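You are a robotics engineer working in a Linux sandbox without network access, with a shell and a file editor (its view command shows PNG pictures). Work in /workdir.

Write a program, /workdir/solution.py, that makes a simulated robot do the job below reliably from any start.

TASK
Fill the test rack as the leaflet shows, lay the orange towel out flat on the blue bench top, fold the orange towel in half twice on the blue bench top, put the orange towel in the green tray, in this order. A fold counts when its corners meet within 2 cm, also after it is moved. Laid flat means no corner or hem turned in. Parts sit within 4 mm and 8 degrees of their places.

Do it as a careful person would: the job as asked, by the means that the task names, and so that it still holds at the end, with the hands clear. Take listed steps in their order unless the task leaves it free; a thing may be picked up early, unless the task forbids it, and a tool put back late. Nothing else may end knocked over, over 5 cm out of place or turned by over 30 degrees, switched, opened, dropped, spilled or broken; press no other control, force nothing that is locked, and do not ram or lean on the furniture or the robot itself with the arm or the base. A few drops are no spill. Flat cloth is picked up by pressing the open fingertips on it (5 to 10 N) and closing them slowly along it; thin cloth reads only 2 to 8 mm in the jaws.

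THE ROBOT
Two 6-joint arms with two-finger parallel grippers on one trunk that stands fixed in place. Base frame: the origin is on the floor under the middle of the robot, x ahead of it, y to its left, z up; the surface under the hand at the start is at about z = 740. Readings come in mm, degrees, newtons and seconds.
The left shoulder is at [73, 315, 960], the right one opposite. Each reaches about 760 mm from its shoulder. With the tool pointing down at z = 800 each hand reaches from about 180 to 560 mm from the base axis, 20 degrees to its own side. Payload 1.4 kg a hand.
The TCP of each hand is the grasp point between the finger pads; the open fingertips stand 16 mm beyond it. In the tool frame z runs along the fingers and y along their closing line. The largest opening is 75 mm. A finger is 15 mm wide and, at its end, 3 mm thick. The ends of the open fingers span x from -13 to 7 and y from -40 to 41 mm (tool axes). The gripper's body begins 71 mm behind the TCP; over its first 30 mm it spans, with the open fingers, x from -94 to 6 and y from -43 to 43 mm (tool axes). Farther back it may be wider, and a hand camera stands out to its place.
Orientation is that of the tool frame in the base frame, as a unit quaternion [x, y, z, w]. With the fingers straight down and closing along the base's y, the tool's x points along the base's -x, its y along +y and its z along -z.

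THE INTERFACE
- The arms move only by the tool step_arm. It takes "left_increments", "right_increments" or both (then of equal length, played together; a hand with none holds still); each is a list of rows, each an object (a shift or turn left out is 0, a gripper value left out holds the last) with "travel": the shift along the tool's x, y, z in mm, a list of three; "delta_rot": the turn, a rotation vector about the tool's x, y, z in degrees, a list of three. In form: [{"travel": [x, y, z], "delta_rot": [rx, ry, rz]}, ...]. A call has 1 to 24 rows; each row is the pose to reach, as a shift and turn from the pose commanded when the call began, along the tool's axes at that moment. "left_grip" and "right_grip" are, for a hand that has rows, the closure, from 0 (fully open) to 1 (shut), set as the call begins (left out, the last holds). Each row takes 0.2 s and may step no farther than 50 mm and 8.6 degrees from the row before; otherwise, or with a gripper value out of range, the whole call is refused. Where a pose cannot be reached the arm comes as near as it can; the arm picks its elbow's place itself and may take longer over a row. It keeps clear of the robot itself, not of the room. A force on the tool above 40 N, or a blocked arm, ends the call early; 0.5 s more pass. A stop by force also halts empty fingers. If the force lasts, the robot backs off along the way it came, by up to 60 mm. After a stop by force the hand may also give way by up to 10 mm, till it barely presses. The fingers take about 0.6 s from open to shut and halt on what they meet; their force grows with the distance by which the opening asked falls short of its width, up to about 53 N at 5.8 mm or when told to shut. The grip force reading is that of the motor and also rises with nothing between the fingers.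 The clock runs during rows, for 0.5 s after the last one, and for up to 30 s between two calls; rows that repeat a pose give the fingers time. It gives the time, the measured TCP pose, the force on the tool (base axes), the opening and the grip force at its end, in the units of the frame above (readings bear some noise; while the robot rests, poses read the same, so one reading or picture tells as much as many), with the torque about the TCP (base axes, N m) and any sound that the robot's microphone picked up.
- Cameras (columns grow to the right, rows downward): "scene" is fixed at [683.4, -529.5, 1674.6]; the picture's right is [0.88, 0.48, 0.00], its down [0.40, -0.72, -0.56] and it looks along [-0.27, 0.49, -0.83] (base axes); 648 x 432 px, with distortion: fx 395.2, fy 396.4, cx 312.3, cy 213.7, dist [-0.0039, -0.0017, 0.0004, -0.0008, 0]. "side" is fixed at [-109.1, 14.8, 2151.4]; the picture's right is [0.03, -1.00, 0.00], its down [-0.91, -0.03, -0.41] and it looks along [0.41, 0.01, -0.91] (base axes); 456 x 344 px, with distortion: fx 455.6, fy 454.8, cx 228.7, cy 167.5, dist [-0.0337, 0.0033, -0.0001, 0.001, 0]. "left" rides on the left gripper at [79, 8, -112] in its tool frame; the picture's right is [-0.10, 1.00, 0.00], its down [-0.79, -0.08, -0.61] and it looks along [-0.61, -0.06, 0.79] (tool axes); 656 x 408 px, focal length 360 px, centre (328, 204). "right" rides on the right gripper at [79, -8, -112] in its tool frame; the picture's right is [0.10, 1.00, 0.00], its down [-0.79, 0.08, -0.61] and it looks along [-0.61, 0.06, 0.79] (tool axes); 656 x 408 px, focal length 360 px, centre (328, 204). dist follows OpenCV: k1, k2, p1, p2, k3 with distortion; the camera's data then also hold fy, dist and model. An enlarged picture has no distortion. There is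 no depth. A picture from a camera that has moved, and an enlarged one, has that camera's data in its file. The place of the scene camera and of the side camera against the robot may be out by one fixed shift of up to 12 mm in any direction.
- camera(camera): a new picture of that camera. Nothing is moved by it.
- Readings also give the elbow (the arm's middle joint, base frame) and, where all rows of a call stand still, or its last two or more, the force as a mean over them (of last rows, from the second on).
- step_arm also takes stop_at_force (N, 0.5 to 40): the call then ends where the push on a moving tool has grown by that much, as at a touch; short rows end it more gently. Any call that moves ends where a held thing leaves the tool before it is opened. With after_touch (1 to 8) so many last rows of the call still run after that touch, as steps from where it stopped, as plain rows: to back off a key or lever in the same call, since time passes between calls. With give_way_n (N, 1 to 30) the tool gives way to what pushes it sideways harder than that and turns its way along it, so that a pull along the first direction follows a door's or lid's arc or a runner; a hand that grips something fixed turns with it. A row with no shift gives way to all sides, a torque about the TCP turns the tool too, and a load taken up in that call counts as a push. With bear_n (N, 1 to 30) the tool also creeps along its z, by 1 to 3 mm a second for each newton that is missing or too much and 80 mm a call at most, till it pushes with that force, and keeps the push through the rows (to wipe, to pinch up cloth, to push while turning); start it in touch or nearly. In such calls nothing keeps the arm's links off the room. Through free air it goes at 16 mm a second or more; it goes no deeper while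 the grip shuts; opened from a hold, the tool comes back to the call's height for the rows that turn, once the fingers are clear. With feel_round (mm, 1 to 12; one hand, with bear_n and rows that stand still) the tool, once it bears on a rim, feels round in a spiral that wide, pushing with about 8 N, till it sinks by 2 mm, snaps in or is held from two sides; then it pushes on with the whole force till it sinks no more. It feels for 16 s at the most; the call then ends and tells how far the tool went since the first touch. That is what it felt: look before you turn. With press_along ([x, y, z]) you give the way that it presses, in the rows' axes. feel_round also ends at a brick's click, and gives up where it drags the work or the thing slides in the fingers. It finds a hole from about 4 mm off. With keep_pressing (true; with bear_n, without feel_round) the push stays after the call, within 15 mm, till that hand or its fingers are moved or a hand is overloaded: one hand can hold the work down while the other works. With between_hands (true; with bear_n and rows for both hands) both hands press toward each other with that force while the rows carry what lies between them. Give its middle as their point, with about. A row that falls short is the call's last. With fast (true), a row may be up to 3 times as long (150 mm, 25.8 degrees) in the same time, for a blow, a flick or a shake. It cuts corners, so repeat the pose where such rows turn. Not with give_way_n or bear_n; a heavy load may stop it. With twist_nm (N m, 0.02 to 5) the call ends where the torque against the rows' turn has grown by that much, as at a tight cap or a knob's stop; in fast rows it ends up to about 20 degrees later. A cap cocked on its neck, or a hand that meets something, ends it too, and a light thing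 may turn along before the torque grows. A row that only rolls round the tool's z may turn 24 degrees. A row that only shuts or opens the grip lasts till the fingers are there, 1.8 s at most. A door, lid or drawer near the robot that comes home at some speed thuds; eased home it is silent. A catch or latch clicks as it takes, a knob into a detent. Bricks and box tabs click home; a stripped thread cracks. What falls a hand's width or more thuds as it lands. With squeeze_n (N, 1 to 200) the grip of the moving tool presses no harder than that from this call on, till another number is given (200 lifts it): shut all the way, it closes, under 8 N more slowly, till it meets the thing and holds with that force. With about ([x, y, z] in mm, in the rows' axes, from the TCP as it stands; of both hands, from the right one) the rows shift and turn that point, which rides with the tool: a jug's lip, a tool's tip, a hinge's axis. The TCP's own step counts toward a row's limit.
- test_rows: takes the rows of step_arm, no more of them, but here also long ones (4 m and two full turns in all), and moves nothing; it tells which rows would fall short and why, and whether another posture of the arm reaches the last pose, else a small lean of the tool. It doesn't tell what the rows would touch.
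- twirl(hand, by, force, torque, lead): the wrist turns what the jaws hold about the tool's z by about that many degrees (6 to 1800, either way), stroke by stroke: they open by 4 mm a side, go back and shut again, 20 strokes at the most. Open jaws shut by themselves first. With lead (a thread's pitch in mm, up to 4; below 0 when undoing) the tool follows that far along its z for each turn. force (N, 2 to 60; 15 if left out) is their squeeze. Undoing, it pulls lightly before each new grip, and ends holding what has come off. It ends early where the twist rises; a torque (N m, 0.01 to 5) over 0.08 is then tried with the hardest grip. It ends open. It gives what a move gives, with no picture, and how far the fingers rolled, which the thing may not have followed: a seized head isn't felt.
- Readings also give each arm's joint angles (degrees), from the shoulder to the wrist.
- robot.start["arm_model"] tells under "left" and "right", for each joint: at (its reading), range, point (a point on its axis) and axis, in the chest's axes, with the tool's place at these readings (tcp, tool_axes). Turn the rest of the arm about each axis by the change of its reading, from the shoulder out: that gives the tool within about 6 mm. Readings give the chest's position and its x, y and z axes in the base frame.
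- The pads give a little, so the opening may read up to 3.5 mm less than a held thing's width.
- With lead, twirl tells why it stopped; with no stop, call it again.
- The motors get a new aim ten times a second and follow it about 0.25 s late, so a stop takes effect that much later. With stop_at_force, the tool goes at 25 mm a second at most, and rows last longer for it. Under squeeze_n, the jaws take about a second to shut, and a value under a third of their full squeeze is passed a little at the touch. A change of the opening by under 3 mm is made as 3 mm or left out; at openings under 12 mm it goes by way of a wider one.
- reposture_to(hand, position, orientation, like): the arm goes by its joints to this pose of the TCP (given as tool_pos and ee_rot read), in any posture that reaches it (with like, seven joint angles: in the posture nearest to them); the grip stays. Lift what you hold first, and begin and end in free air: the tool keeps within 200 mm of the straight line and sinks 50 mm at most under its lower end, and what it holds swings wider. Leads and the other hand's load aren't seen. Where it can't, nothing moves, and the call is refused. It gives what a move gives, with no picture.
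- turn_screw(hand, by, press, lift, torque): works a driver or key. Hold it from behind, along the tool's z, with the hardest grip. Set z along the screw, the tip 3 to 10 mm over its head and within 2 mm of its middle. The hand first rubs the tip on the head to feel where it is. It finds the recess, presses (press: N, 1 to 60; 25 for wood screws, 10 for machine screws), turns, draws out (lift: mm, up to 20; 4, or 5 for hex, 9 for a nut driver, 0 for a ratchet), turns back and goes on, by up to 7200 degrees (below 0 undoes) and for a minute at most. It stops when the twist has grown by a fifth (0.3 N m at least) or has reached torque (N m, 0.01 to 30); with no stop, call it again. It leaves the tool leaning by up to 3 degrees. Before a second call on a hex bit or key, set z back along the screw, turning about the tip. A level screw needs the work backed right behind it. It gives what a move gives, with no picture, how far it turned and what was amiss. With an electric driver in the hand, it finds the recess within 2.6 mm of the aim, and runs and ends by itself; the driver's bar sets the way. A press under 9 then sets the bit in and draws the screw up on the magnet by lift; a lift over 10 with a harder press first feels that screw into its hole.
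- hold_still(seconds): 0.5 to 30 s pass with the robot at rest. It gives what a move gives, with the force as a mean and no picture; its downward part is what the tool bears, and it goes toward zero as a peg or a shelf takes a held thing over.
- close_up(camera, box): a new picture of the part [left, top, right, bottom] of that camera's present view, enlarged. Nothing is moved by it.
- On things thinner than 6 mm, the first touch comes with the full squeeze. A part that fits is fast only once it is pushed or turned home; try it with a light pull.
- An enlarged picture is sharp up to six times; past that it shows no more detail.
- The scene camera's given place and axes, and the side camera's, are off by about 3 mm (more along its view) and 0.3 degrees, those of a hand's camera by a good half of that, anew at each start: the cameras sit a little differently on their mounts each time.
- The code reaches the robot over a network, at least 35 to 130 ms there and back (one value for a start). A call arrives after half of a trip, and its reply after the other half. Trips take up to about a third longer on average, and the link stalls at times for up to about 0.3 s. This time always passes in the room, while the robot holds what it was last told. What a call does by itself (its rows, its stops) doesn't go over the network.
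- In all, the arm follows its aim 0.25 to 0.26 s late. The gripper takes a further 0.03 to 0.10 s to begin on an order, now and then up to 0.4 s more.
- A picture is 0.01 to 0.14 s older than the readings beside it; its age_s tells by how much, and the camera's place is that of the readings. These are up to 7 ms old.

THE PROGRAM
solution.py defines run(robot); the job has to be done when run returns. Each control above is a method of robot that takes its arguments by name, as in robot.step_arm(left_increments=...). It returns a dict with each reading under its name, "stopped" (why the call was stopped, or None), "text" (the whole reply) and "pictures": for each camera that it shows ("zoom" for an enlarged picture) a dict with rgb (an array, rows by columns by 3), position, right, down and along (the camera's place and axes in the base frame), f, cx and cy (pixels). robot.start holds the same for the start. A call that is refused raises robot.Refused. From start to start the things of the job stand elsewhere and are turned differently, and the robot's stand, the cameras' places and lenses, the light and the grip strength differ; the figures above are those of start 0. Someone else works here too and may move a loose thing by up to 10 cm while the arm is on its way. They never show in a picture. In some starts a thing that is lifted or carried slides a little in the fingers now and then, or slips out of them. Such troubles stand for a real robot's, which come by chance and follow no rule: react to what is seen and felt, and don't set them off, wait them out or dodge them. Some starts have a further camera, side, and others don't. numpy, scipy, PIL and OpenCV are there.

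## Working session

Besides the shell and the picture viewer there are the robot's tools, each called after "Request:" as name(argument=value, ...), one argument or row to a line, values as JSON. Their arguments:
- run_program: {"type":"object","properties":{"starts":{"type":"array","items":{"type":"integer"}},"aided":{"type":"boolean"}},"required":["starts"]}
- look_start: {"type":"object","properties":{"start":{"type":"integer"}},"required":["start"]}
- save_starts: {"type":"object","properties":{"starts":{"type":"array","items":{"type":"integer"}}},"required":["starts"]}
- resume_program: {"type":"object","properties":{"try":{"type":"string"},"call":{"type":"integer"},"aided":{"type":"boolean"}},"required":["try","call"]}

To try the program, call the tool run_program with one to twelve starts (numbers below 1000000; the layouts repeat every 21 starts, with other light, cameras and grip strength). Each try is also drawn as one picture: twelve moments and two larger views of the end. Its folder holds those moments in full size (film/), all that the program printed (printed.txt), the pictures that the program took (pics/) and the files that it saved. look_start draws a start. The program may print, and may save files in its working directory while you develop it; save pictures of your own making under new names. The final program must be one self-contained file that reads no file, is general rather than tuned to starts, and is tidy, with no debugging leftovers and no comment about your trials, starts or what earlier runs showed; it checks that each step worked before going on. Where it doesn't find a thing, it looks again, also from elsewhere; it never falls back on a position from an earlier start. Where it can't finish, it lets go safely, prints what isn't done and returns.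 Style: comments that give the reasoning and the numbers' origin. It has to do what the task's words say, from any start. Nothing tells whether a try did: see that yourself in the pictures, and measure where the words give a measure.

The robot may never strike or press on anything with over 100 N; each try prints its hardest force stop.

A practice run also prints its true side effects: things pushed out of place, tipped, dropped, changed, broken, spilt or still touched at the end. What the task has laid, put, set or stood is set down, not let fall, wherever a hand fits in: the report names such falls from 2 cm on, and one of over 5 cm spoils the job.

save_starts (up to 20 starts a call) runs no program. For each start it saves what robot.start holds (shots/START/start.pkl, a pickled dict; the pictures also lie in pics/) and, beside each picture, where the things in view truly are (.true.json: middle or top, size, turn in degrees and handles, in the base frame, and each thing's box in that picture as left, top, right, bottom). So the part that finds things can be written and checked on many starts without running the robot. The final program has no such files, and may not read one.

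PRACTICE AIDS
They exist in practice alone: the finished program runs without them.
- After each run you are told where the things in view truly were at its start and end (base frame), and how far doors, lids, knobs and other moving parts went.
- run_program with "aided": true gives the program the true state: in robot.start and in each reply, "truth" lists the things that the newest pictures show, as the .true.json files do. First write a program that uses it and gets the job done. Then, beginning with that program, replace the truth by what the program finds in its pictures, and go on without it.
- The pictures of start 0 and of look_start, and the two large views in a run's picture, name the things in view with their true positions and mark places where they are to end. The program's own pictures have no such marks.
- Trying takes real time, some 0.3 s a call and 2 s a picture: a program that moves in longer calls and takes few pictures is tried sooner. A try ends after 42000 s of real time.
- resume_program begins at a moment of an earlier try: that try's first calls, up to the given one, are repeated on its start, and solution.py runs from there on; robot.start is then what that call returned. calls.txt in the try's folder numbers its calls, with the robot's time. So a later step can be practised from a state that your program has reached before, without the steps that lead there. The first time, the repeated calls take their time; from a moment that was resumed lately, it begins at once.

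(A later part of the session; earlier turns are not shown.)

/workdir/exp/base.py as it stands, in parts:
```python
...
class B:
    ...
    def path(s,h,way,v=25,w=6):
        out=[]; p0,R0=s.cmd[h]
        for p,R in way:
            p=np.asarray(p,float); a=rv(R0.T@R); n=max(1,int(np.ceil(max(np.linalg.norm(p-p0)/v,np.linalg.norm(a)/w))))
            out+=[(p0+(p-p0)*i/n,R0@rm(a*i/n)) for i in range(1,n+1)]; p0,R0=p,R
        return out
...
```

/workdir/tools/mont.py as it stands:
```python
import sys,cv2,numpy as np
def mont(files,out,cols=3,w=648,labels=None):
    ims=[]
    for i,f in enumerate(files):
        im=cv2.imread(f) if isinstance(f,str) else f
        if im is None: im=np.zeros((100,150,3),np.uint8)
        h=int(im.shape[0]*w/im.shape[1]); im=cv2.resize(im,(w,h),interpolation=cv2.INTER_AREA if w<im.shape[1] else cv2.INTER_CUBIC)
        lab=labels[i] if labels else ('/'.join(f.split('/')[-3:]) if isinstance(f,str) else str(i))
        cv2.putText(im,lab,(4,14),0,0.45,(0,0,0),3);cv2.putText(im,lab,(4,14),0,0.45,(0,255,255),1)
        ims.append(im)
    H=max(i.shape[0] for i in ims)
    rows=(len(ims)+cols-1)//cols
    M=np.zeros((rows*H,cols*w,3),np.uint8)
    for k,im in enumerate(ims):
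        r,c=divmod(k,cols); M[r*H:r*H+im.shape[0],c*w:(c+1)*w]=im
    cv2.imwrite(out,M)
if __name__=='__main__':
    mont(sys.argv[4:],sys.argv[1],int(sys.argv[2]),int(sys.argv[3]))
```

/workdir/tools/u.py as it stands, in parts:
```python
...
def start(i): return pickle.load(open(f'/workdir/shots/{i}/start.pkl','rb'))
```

Request:
run_program(
  starts=[0,3,4,14],
  aided=true,
)

```text
start 0: the program ran to its end; ended at 122 s after 72 calls; force stops 0; side effects: kit acidity on the floor; kit vial on the floor; kit ammonia on the floor; kit vial on the floor; kit nitrite on the floor; kit vial on the floor; picture: runs/005_start0/film.png
truly, at the start (base frame, mm): acidity test bottle middle [392.0, 314.0, 776.0], turned -128.0 degrees; sample vial middle [426.0, 520.0, 770.0], turned -171.0 degrees; ammonia test bottle middle [397.0, 372.0, 776.0], turned 100.0 degrees; sample vial middle [285.0, 208.0, 770.0], turned -103.0 degrees; nitrite test bottle middle [321.0, 422.0, 776.0], turned -164.0 degrees; sample vial middle [501.0, 118.0, 770.0], turned 124.0 degrees; sample cup middle [360.0, 111.0, 765.0], turned 174.0 degrees; orange towel middle [586.0, 337.0, 762.0], its own corners [[588.0, 374.0, 743.0], [655.0, 268.0, 744.0], [582.0, 230.0, 769.0], [496.0, 429.0, 743.0]], 29% lying open; blue bench top top [615.0, -10.0, 740.0], turned -90.0 degrees; green tray top [530.0, -350.0, 744.0], turned -90.0 degrees; test rack middle [345.0, -330.0, 754.0], turned -90.0 degrees
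truly, at the end (base frame, mm): acidity test bottle middle [192.0, 935.0, 13.0], turned -94.0 degrees; sample vial middle [-2.0, 806.0, 10.0], turned 111.0 degrees; ammonia test bottle middle [279.0, 578.0, 13.0], turned 103.0 degrees; sample vial middle [-180.0, 520.0, 10.0], turned -91.0 degrees; nitrite test bottle middle [17.0, 706.0, 13.0], turned -101.0 degrees; sample vial middle [218.0, 509.0, 10.0], turned -95.0 degrees; sample cup middle [-206.0, 353.0, 17.0], turned -50.0 degrees; orange towel middle [478.0, 162.0, 753.0], its own corners [[544.0, 94.0, 743.0], [401.0, -17.0, 754.0], [479.0, 40.0, 743.0], [474.0, 273.0, 743.0]], 42% lying open; blue bench top top [615.0, -10.0, 740.0], turned -90.0 degrees; green tray top [530.0, -350.0, 744.0], turned -90.0 degrees; test rack middle [345.0, -330.0, 754.0], turned -90.0 degrees; towel tray middle [530.0, -350.0, 755.0], turned -90.0 degrees
cleared 42 81.3 229.92478036880493
heap 83.2 [[588, 374, 743], [655, 268, 744], [582, 230, 769], [496, 429, 743]] 0.29 wall 235
press t 88.1 p [515.1 409.2 761.2] dp [ 1.8 -2.1 21.2] dR [ 0.  -0.3 -0.6] dq [-0.3 -2.1 -0.7  2.4  0.  -0.3] F [-0.8, 0.2, 6.7] w 53.0
shut t 91.1 p [515.3 413.6 761.1] dp [ 2.   2.3 21.1] dR [ 1.  -0.3 -0.4] dq [-0.1 -1.9 -1.2  2.5  0.9 -0.3] F [-8.1, -1.9, 6.6] w 4.5
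lift t 93.2 p [513.6 412.7 891.7] dp [ 0.3  1.4 -8.3] dR [ 0.6  0.7 -0.2] dq [-0.1  0.8  0.6 -0.9  0.8 -0.2] F [7.8, 1.9, -0.3] w 4.3
lift1 93.2 [[587, 384, 746], [655, 268, 743], [552, 228, 744], [515, 449, 815]] 0.27 wall 308
lift t 97.3 p [ 479.3  154.6 1179.9] dp [ -0.7   4.6 -20.1] dR [1.3 3.2 0.5] dq [ 0.5 -2.1  7.5 -2.1  0.1 -0.1] F [1.1, 1.8, -2.9] w 4.2
hang 97.3 [[570, 134, 996], [449, 156, 827], [548, 186, 906], [531, 191, 1155]] 0.13 wall 350
hang2 102.5 [[569, 200, 987], [532, 82, 831], [471, 102, 906], [458, 169, 1121]] 0.13 wall 418
lay1 113.8 [[549, 44, 766], [414, -23, 743], [482, 45, 743], [495, 129, 896]] 0.16 wall 557
lay2 117.4 [[544, 94, 743], [401, -17, 754], [479, 40, 743], [474, 274, 742]] 0.41 wall 602
laid 121.4 [[544, 94, 743], [401, -17, 754], [479, 40, 743], [474, 273, 743]] 0.42 wall 634

start 3: the program ran to its end; ended at 130 s after 74 calls; force stops 0; side effects: kit acidity on the floor; kit vial on the floor; kit ammonia on the floor; kit vial on the floor; kit nitrite on the floor; kit vial on the floor; picture: runs/005_start3/film.png
truly, at the start (base frame, mm): acidity test bottle middle [320.0, 118.0, 776.0], turned 98.0 degrees; sample vial middle [312.0, 366.0, 770.0], turned -126.0 degrees; ammonia test bottle middle [368.0, 273.0, 776.0], turned -117.0 degrees; sample vial middle [250.0, 183.0, 770.0], turned 18.0 degrees; nitrite test bottle middle [246.0, 306.0, 776.0], turned 120.0 degrees; sample vial middle [360.0, 526.0, 770.0], turned 39.0 degrees; sample cup middle [266.0, 545.0, 765.0], turned -128.0 degrees; orange towel middle [521.0, 330.0, 762.0], its own corners [[524.0, 367.0, 743.0], [600.0, 263.0, 743.0], [531.0, 225.0, 767.0], [423.0, 412.0, 743.0]], 28% lying open; blue bench top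 top [565.0, 40.0, 740.0], turned -90.0 degrees; green tray top [480.0, -300.0, 744.0], turned -90.0 degrees; test rack middle [295.0, -280.0, 754.0], turned -90.0 degrees; towel tray middle [480.0, -300.0, 755.0], turned -90.0 degrees
truly, at the end (base frame, mm): acidity test bottle middle [-98.0, 890.0, 13.0], turned -65.0 degrees; sample vial middle [54.0, 846.0, 10.0], turned 99.0 degrees; ammonia test bottle middle [206.0, 720.0, 13.0], turned -93.0 degrees; sample vial middle [62.0, 644.0, 10.0], turned 82.0 degrees; nitrite test bottle middle [62.0, 690.0, 13.0], turned -115.0 degrees; sample vial middle [142.0, 833.0, 10.0], turned 93.0 degrees; sample cup middle [5.0, 781.0, 17.0], turned 26.0 degrees; orange towel middle [443.0, 216.0, 750.0], its own corners [[545.0, 193.0, 772.0], [472.0, 99.0, 743.0], [298.0, 89.0, 743.0], [406.0, 384.0, 743.0]], 56% lying open; blue bench top top [565.0, 40.0, 740.0], turned -90.0 degrees; green tray top [480.0, -300.0, 744.0], turned -90.0 degrees; test rack middle [295.0, -280.0, 754.0], turned -90.0 degrees; towel tray middle [480.0, -300.0, 755.0], turned -90.0 degrees
cleared 44 90.8 254.1370108127594
heap 92.9 [[524, 367, 743], [600, 263, 743], [531, 225, 767], [423, 412, 743]] 0.28 wall 260
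press t 98.4 p [405.7 438.8 756.9] dp [-36.3  42.7  16.9] dR [-0.3 -0.2  5.5] dq [ 7.7 -6.2  7.5 -1.4 -0.4 -2.2] F [-1.9, 0.2, 16.6] w 52.0
shut t 100.4 p [412.7 423.2 756.6] dp [-29.3  27.1  16.6] dR [-3.6 -1.5  5.5] dq [ 6.7 -6.1  7.5 -1.6 -3.9 -1.3] F [-1.6, -2.4, 17.6] w 2.7
lift t 102.3 p [408.4 433.9 869.4] dp [-33.6  37.8 -30.6] dR [-0.8  0.   6. ] dq [ 7.2 -3.3 12.6 -9.  -0.8 -1.1] F [0.6, -1.2, -2.4] w 2.6
lift1 102.3 [[524, 369, 744], [600, 264, 743], [534, 226, 762], [412, 459, 839]] 0.29 wall 311
lift t 106.2 p [ 468.   198.7 1164. ] dp [-12.   48.7 -36. ] dR [0.5 3.  6.6] dq [  5.6 -15.4  32.1 -13.8   0.4   0.8] F [4.1, 0.2, 2.8] w 2.2
hang 106.2 [[547, 151, 934], [524, 241, 743], [465, 129, 842], [500, 222, 1159]] 0.14 wall 346
hang2 111.3 [[532, 270, 924], [447, 242, 743], [588, 187, 849], [467, 220, 1135]] 0.14 wall 391
lay1 122.3 [[436, 54, 776], [472, 96, 742], [372, 14, 743], [428, 196, 902]] 0.22 wall 509
lay2 126.0 [[545, 193, 773], [472, 99, 743], [298, 89, 743], [405, 386, 743]] 0.56 wall 550
laid 130.0 [[545, 193, 772], [472, 99, 743], [298, 89, 743], [406, 384, 743]] 0.56 wall 581

start 4: the program ran to its end; ended at 125 s after 72 calls; force stops 0; side effects: kit acidity on the floor; kit vial on the floor; kit ammonia on the floor; kit vial on the floor; kit nitrite on the floor; kit vial on the floor; picture: runs/005_start4/film.png
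truly, at the start (base frame, mm): acidity test bottle middle [462.0, 262.0, 776.0], turned -80.0 degrees; sample vial middle [420.0, 462.0, 770.0], turned 144.0 degrees; ammonia test bottle middle [367.0, 101.0, 776.0], turned 87.0 degrees; sample vial middle [423.0, 201.0, 770.0], turned -64.0 degrees; nitrite test bottle middle [472.0, 547.0, 776.0], turned 40.0 degrees; sample vial middle [391.0, 532.0, 770.0], turned -61.0 degrees; sample cup middle [347.0, 365.0, 765.0], turned -15.0 degrees; orange towel middle [604.0, 316.0, 761.0], its own corners [[612.0, 355.0, 743.0], [672.0, 245.0, 744.0], [606.0, 212.0, 775.0], [521.0, 414.0, 743.0]], 29% lying open; blue bench top top [665.0, 40.0, 740.0], turned -90.0 degrees; green tray top [580.0, -300.0, 744.0], turned -90.0 degrees; test rack middle [395.0, -280.0, 754.0], turned -90.0 degrees
truly, at the end (base frame, mm): acidity test bottle middle [223.0, 823.0, 13.0], turned 13.0 degrees; sample vial middle [485.0, 1250.0, 10.0], turned 160.0 degrees; ammonia test bottle middle [277.0, 842.0, 36.0], turned 172.0 degrees; sample vial middle [427.0, 971.0, 10.0], turned 114.0 degrees; nitrite test bottle middle [586.0, 912.0, 36.0], turned 66.0 degrees; sample cup middle [215.0, 665.0, 25.0], turned -92.0 degrees; orange towel middle [515.0, 213.0, 751.0], its own corners [[541.0, 195.0, 749.0], [453.0, 86.0, 743.0], [608.0, 179.0, 743.0], [487.0, 408.0, 744.0]], 44% lying open; blue bench top top [665.0, 40.0, 740.0], turned -90.0 degrees; green tray top [580.0, -300.0, 744.0], turned -90.0 degrees; test rack middle [395.0, -280.0, 754.0], turned -90.0 degrees; towel tray middle [580.0, -300.0, 755.0], turned -90.0 degrees
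cleared 42 79.5 230.94357705116272
heap 81.7 [[612, 355, 743], [672, 245, 744], [606, 212, 775], [521, 414, 743]] 0.29 wall 238
press t 86.9 p [507.6 431.1 756.7] dp [-29.4  36.   16.7] dR [-0.5  0.6  3.4] dq [  5.  -10.   16.6  -5.8  -0.4  -1.6] F [-11.0, -3.1, 11.5] w 52.6
shut t 93.4 p [514.3 425.3 756.4] dp [-22.7  30.2  16.4] dR [-1.8 -0.8  3.7] dq [ 4.7 -9.7 15.8 -6.3 -1.9 -1.2] F [-10.8, -3.1, 12.8] w 3.6
lift t 95.4 p [512.3 429.8 872. ] dp [-24.7  34.7 -28. ] dR [-0.6  0.3  3.8] dq [  4.9  -7.9  21.2 -13.   -0.7  -1.1] F [9.3, 2.2, 0.7] w 3.4
lift1 95.4 [[613, 362, 747], [672, 245, 743], [601, 211, 773], [526, 467, 834]] 0.29 wall 318
lift t 99.6 p [ 469.1  188.7 1164. ] dp [-10.9  38.7 -36. ] dR [1. 3. 4.] dq [  4.5 -14.1  30.1 -12.9  -0.3  -0.4] F [-1.5, 1.5, -4.3] w 3.4
hang 99.6 [[494, 201, 930], [451, 142, 747], [548, 215, 851], [498, 233, 1163]] 0.16 wall 357
hang2 105.0 [[473, 183, 917], [555, 176, 743], [426, 250, 853], [454, 215, 1120]] 0.16 wall 418
lay1 116.2 [[523, 132, 762], [468, 18, 743], [597, 143, 743], [538, 222, 927]] 0.28 wall 537
lay2 120.1 [[541, 195, 748], [453, 86, 743], [608, 180, 743], [505, 416, 743]] 0.44 wall 578
laid 124.4 [[541, 195, 749], [453, 86, 743], [608, 179, 743], [487, 408, 744]] 0.44 wall 610

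start 14: the program ran to its end; ended at 123 s after 72 calls; force stops 0; side effects: kit acidity on the floor; kit vial on the floor; kit ammonia on the floor; kit vial on the floor; kit nitrite on the floor; kit vial on the floor; picture: runs/005_start14/film.png
truly, at the start (base frame, mm): acidity test bottle middle [353.0, 457.0, 776.0], turned 111.0 degrees; sample vial middle [449.0, 605.0, 770.0], turned -144.0 degrees; ammonia test bottle middle [464.0, 219.0, 776.0], turned 105.0 degrees; sample vial middle [423.0, 321.0, 770.0], turned 82.0 degrees; nitrite test bottle middle [329.0, 140.0, 776.0], turned -63.0 degrees; sample vial middle [387.0, 553.0, 770.0], turned -111.0 degrees; sample cup middle [334.0, 255.0, 765.0], turned 17.0 degrees; orange towel middle [586.0, 375.0, 762.0], its own corners [[586.0, 407.0, 743.0], [651.0, 301.0, 744.0], [578.0, 271.0, 775.0], [493.0, 462.0, 743.0]], 27% lying open; blue bench top top [615.0, 90.0, 740.0], turned -90.0 degrees; green tray top [530.0, -250.0, 744.0], turned -90.0 degrees; test rack middle [345.0, -230.0, 754.0], turned -90.0 degrees; towel tray middle [530.0, -250.0, 755.0], turned -90.0 degrees
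truly, at the end (base frame, mm): acidity test bottle middle [298.0, 930.0, 13.0], turned 164.0 degrees; sample vial middle [-398.0, 1381.0, 10.0], turned -167.0 degrees; sample vial middle [213.0, 904.0, 10.0], turned -34.0 degrees; nitrite test bottle middle [293.0, 1193.0, 13.0], turned -20.0 degrees; sample vial middle [-472.0, 1129.0, 10.0], turned -171.0 degrees; sample cup middle [378.0, 239.0, 765.0], turned 50.0 degrees; orange towel middle [480.0, 270.0, 754.0], its own corners [[586.0, 220.0, 747.0], [520.0, 129.0, 749.0], [342.0, 207.0, 779.0], [474.0, 359.0, 743.0]], 50% lying open; blue bench top top [615.0, 90.0, 740.0], turned -90.0 degrees; green tray top [530.0, -250.0, 744.0], turned -90.0 degrees; test rack middle [345.0, -230.0, 754.0], turned -90.0 degrees; towel tray middle [530.0, -250.0, 755.0], turned -90.0 degrees
cleared 42 82.4 214.18427395820618
heap 84.5 [[586, 407, 743], [651, 301, 744], [578, 271, 775], [493, 462, 743]] 0.27 wall 219
press t 89.6 p [513.9 444.9 760.2] dp [ 2.8 -0.2 20.2] dR [ 0.2 -0.7 -0.5] dq [-0.1 -2.1 -0.6  2.   0.  -0.3] F [-5.9, -2.6, 10.3] w 52.5
shut t 92.2 p [513.6 451.  760.3] dp [ 2.5  5.9 20.3] dR [ 1.7 -0.7 -0.1] dq [ 0.1 -1.9 -1.   1.9  1.4 -0.2] F [-0.9, -0.6, 10.5] w 6.5
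lift t 94.1 p [512.  447.4 877.2] dp [  0.9   2.3 -22.8] dR [ 0.4  0.8 -0.2] dq [-0.   0.   5.1 -4.7  0.6 -0.2] F [10.9, 3.3, -0.1] w 6.0
lift1 94.1 [[583, 421, 746], [651, 300, 743], [536, 274, 743], [515, 484, 803]] 0.27 wall 279
lift t 98.4 p [ 481.2  152.4 1177. ] dp [  1.2   2.4 -23. ] dR [0.6 2.5 0.4] dq [ 0.4 -4.8 13.6 -6.3 -0.1  0.2] F [8.9, -2.4, 7.6] w 6.0
hang 98.4 [[571, 97, 1002], [537, 157, 820], [481, 203, 895], [509, 194, 1130]] 0.12 wall 319
hang2 103.5 [[558, 219, 969], [549, 159, 803], [384, 93, 930], [484, 146, 1098]] 0.14 wall 372
lay1 114.0 [[576, 154, 743], [512, 43, 744], [418, 177, 745], [476, 205, 859]] 0.27 wall 502
lay2 117.7 [[586, 220, 749], [520, 129, 748], [343, 200, 785], [473, 361, 743]] 0.48 wall 554
laid 122.5 [[586, 220, 747], [520, 129, 749], [342, 207, 779], [474, 359, 743]] 0.5 wall 602
```

```bash
cd /workdir
cat > tools/lm.py <<'E'
# montage of logged pictures: lm.py run out cols w filter(regex on "tag:cam")
import sys,re,pickle; sys.path.insert(0,'/workdir/tools')
from mont import mont
L=pickle.load(open(sys.argv[1]+'/log.pkl','rb'))
S=[l for l in L if 'pic' in l and re.search(sys.argv[5],l['tag']+':'+l['cam'])]
mont([l['pic']['rgb'][:,:,::-1].copy() for l in S],sys.argv[2],int(sys.argv[3]),int(sys.argv[4]),[f"{l['n']} {l['tag']}:{l['cam']}" for l in S])
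E
python3 tools/lm.py runs/005_start0 v/a.png 4 480 '.'; python3 - <<'E'
import pickle
for s in (3,4):
  for l in pickle.load(open(f'/workdir/runs/005_start{s}/log.pkl','rb')):
    t=[x for x in l['text'].split('\n') if not x.startswith(('left_','right_','chest','time','left joints','right joints')) and 'times' not in x and x!='taken']
    if t: print(s,l['n'],t)
E
```

```text
3 6 ['heard: thud']
3 7 ['heard: thud']
3 12 ['heard: thud, thud']
3 13 ['heard: thud']
3 18 ['heard: thud, thud']
3 24 ['heard: thud, thud']
3 30 ['heard: thud']
3 31 ['heard: thud']
3 38 ['heard: thud']
3 39 ['left hand out of reach, approached as far as the arm can: row 22 (row 22: the arm would meet the other arm; short by 30.0 mm and 5.0 degrees)', 'heard: thud']
3 42 ['left hand out of reach, approached as far as the arm can: row 3 (row 3: the arm would meet the other arm; short by 20.0 mm and 0.0 degrees)']
3 44 ['heard: thud']
4 6 ['heard: thud, thud']
4 12 ['heard: thud, thud']
4 18 ['heard: thud']
4 24 ['heard: thud']
4 25 ['heard: thud']
4 30 ['heard: thud, thud']
4 31 ['heard: thud, thud']
4 36 ['heard: thud']
4 37 ['left hand out of reach, approached as far as the arm can: row 19 (row 19: the arm would meet the other arm; short by 28.0 mm and 4.0 degrees)', 'heard: thud']
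4 40 ['left hand out of reach, approached as far as the arm can: row 3 (row 3: the arm would meet the other arm; short by 22.0 mm and 0.0 degrees)']
4 42 ['heard: thud, thud']
```

View /workdir/v/a.png

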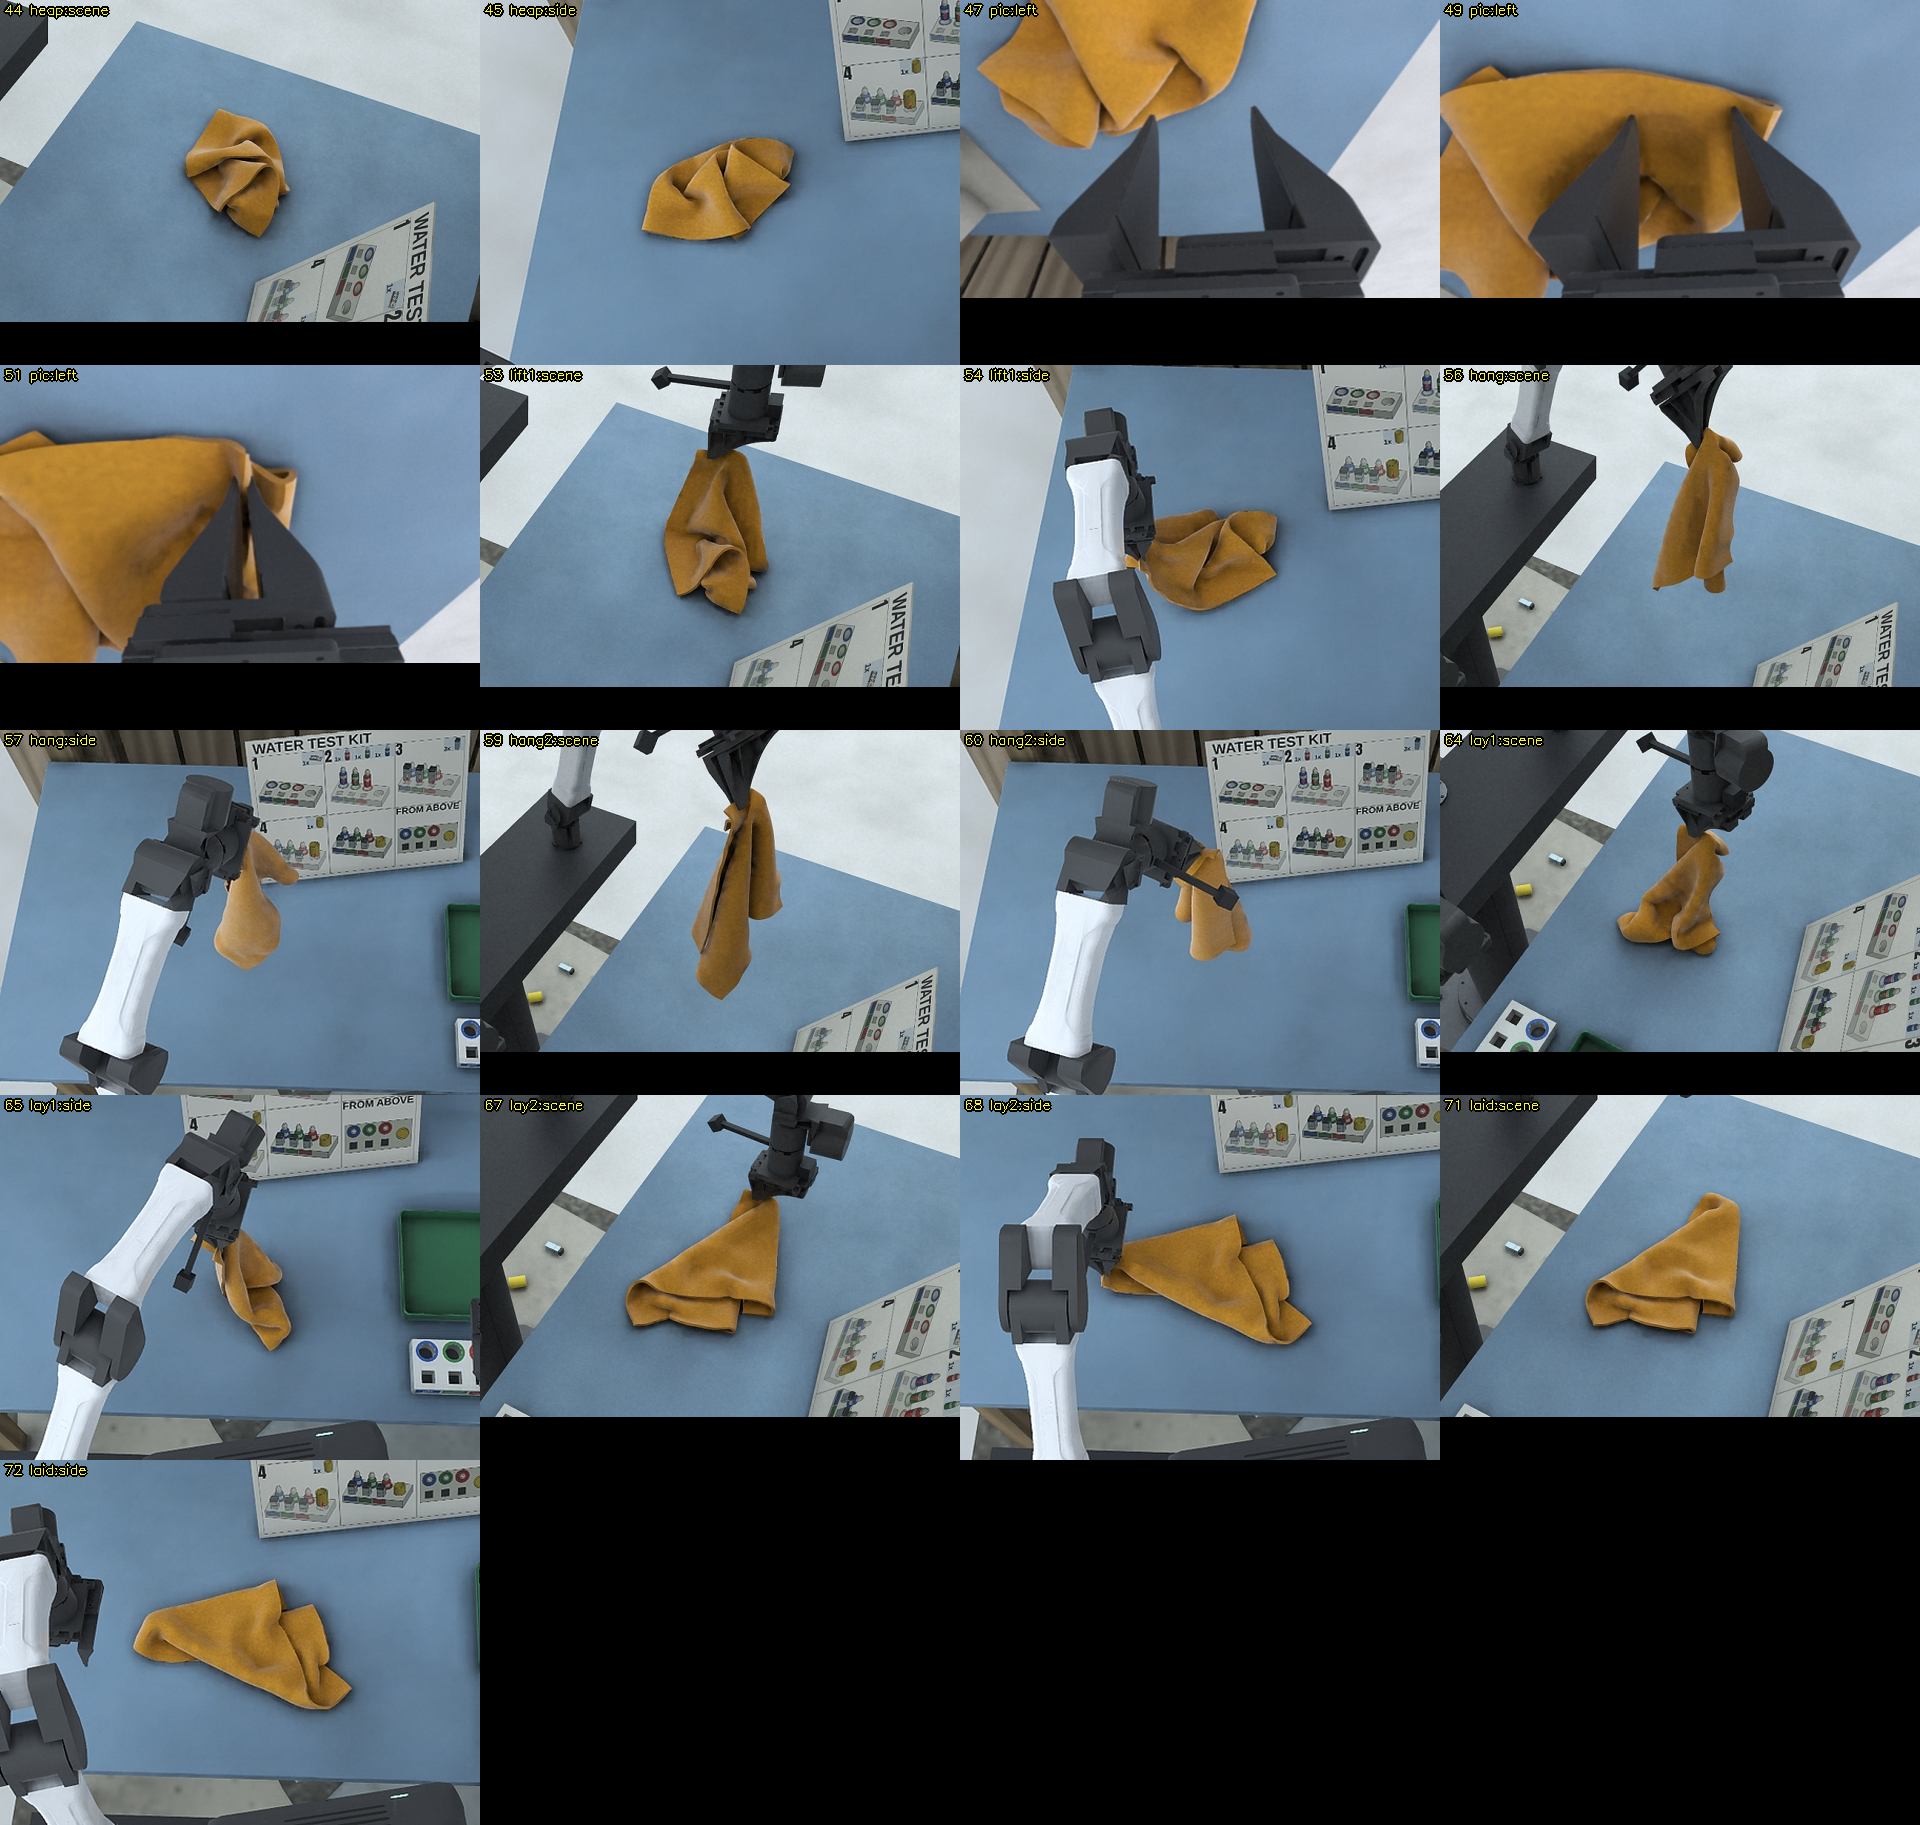

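```bash
cd /workdir; df -h . | tail -1; du -sh runs/*; which gcc cc
python3 - <<'E'
import sys; sys.path.insert(0,'tools')
from u import *
from mont import mont
ims=[];labs=[]
for i,h in ((0,'right'),(13,'right'),(3,'left'),(6,'left')):
    im=start(i)['pictures'][h]['rgb']
    for x0 in (200,390):
        ims.append(cv2.resize(im[130:190,x0:x0+60,::-1],None,fx=6,fy=6,interpolation=cv2.INTER_NEAREST)); labs.append(f'{i}{h}{x0}')
for i,b in ((3,(520,10,640,130)),(3,(440,70,560,190)),(3,(550,130,656,236)),(5,(540,20,656,136))):
    im=start(i)['pictures']['right']['rgb']; ims.append(im[b[1]:b[3],b[0]:b[2],::-1].copy()); labs.append('')
mont(ims,'v/a.png',4,360,labs)
E
```

```text
/dev/vda        252G  1.7G   80G   3% /
7.8M	runs/003_start0
39M	runs/004_start0
23M	runs/005_start0
23M	runs/005_start14
22M	runs/005_start3
22M	runs/005_start4which: no gcc in (/usr/local/sbin:/usr/local/bin:/usr/sbin:/usr/bin:/sbin:/bin)
which: no cc in (/usr/local/sbin:/usr/local/bin:/usr/sbin:/usr/bin:/sbin:/bin)
```

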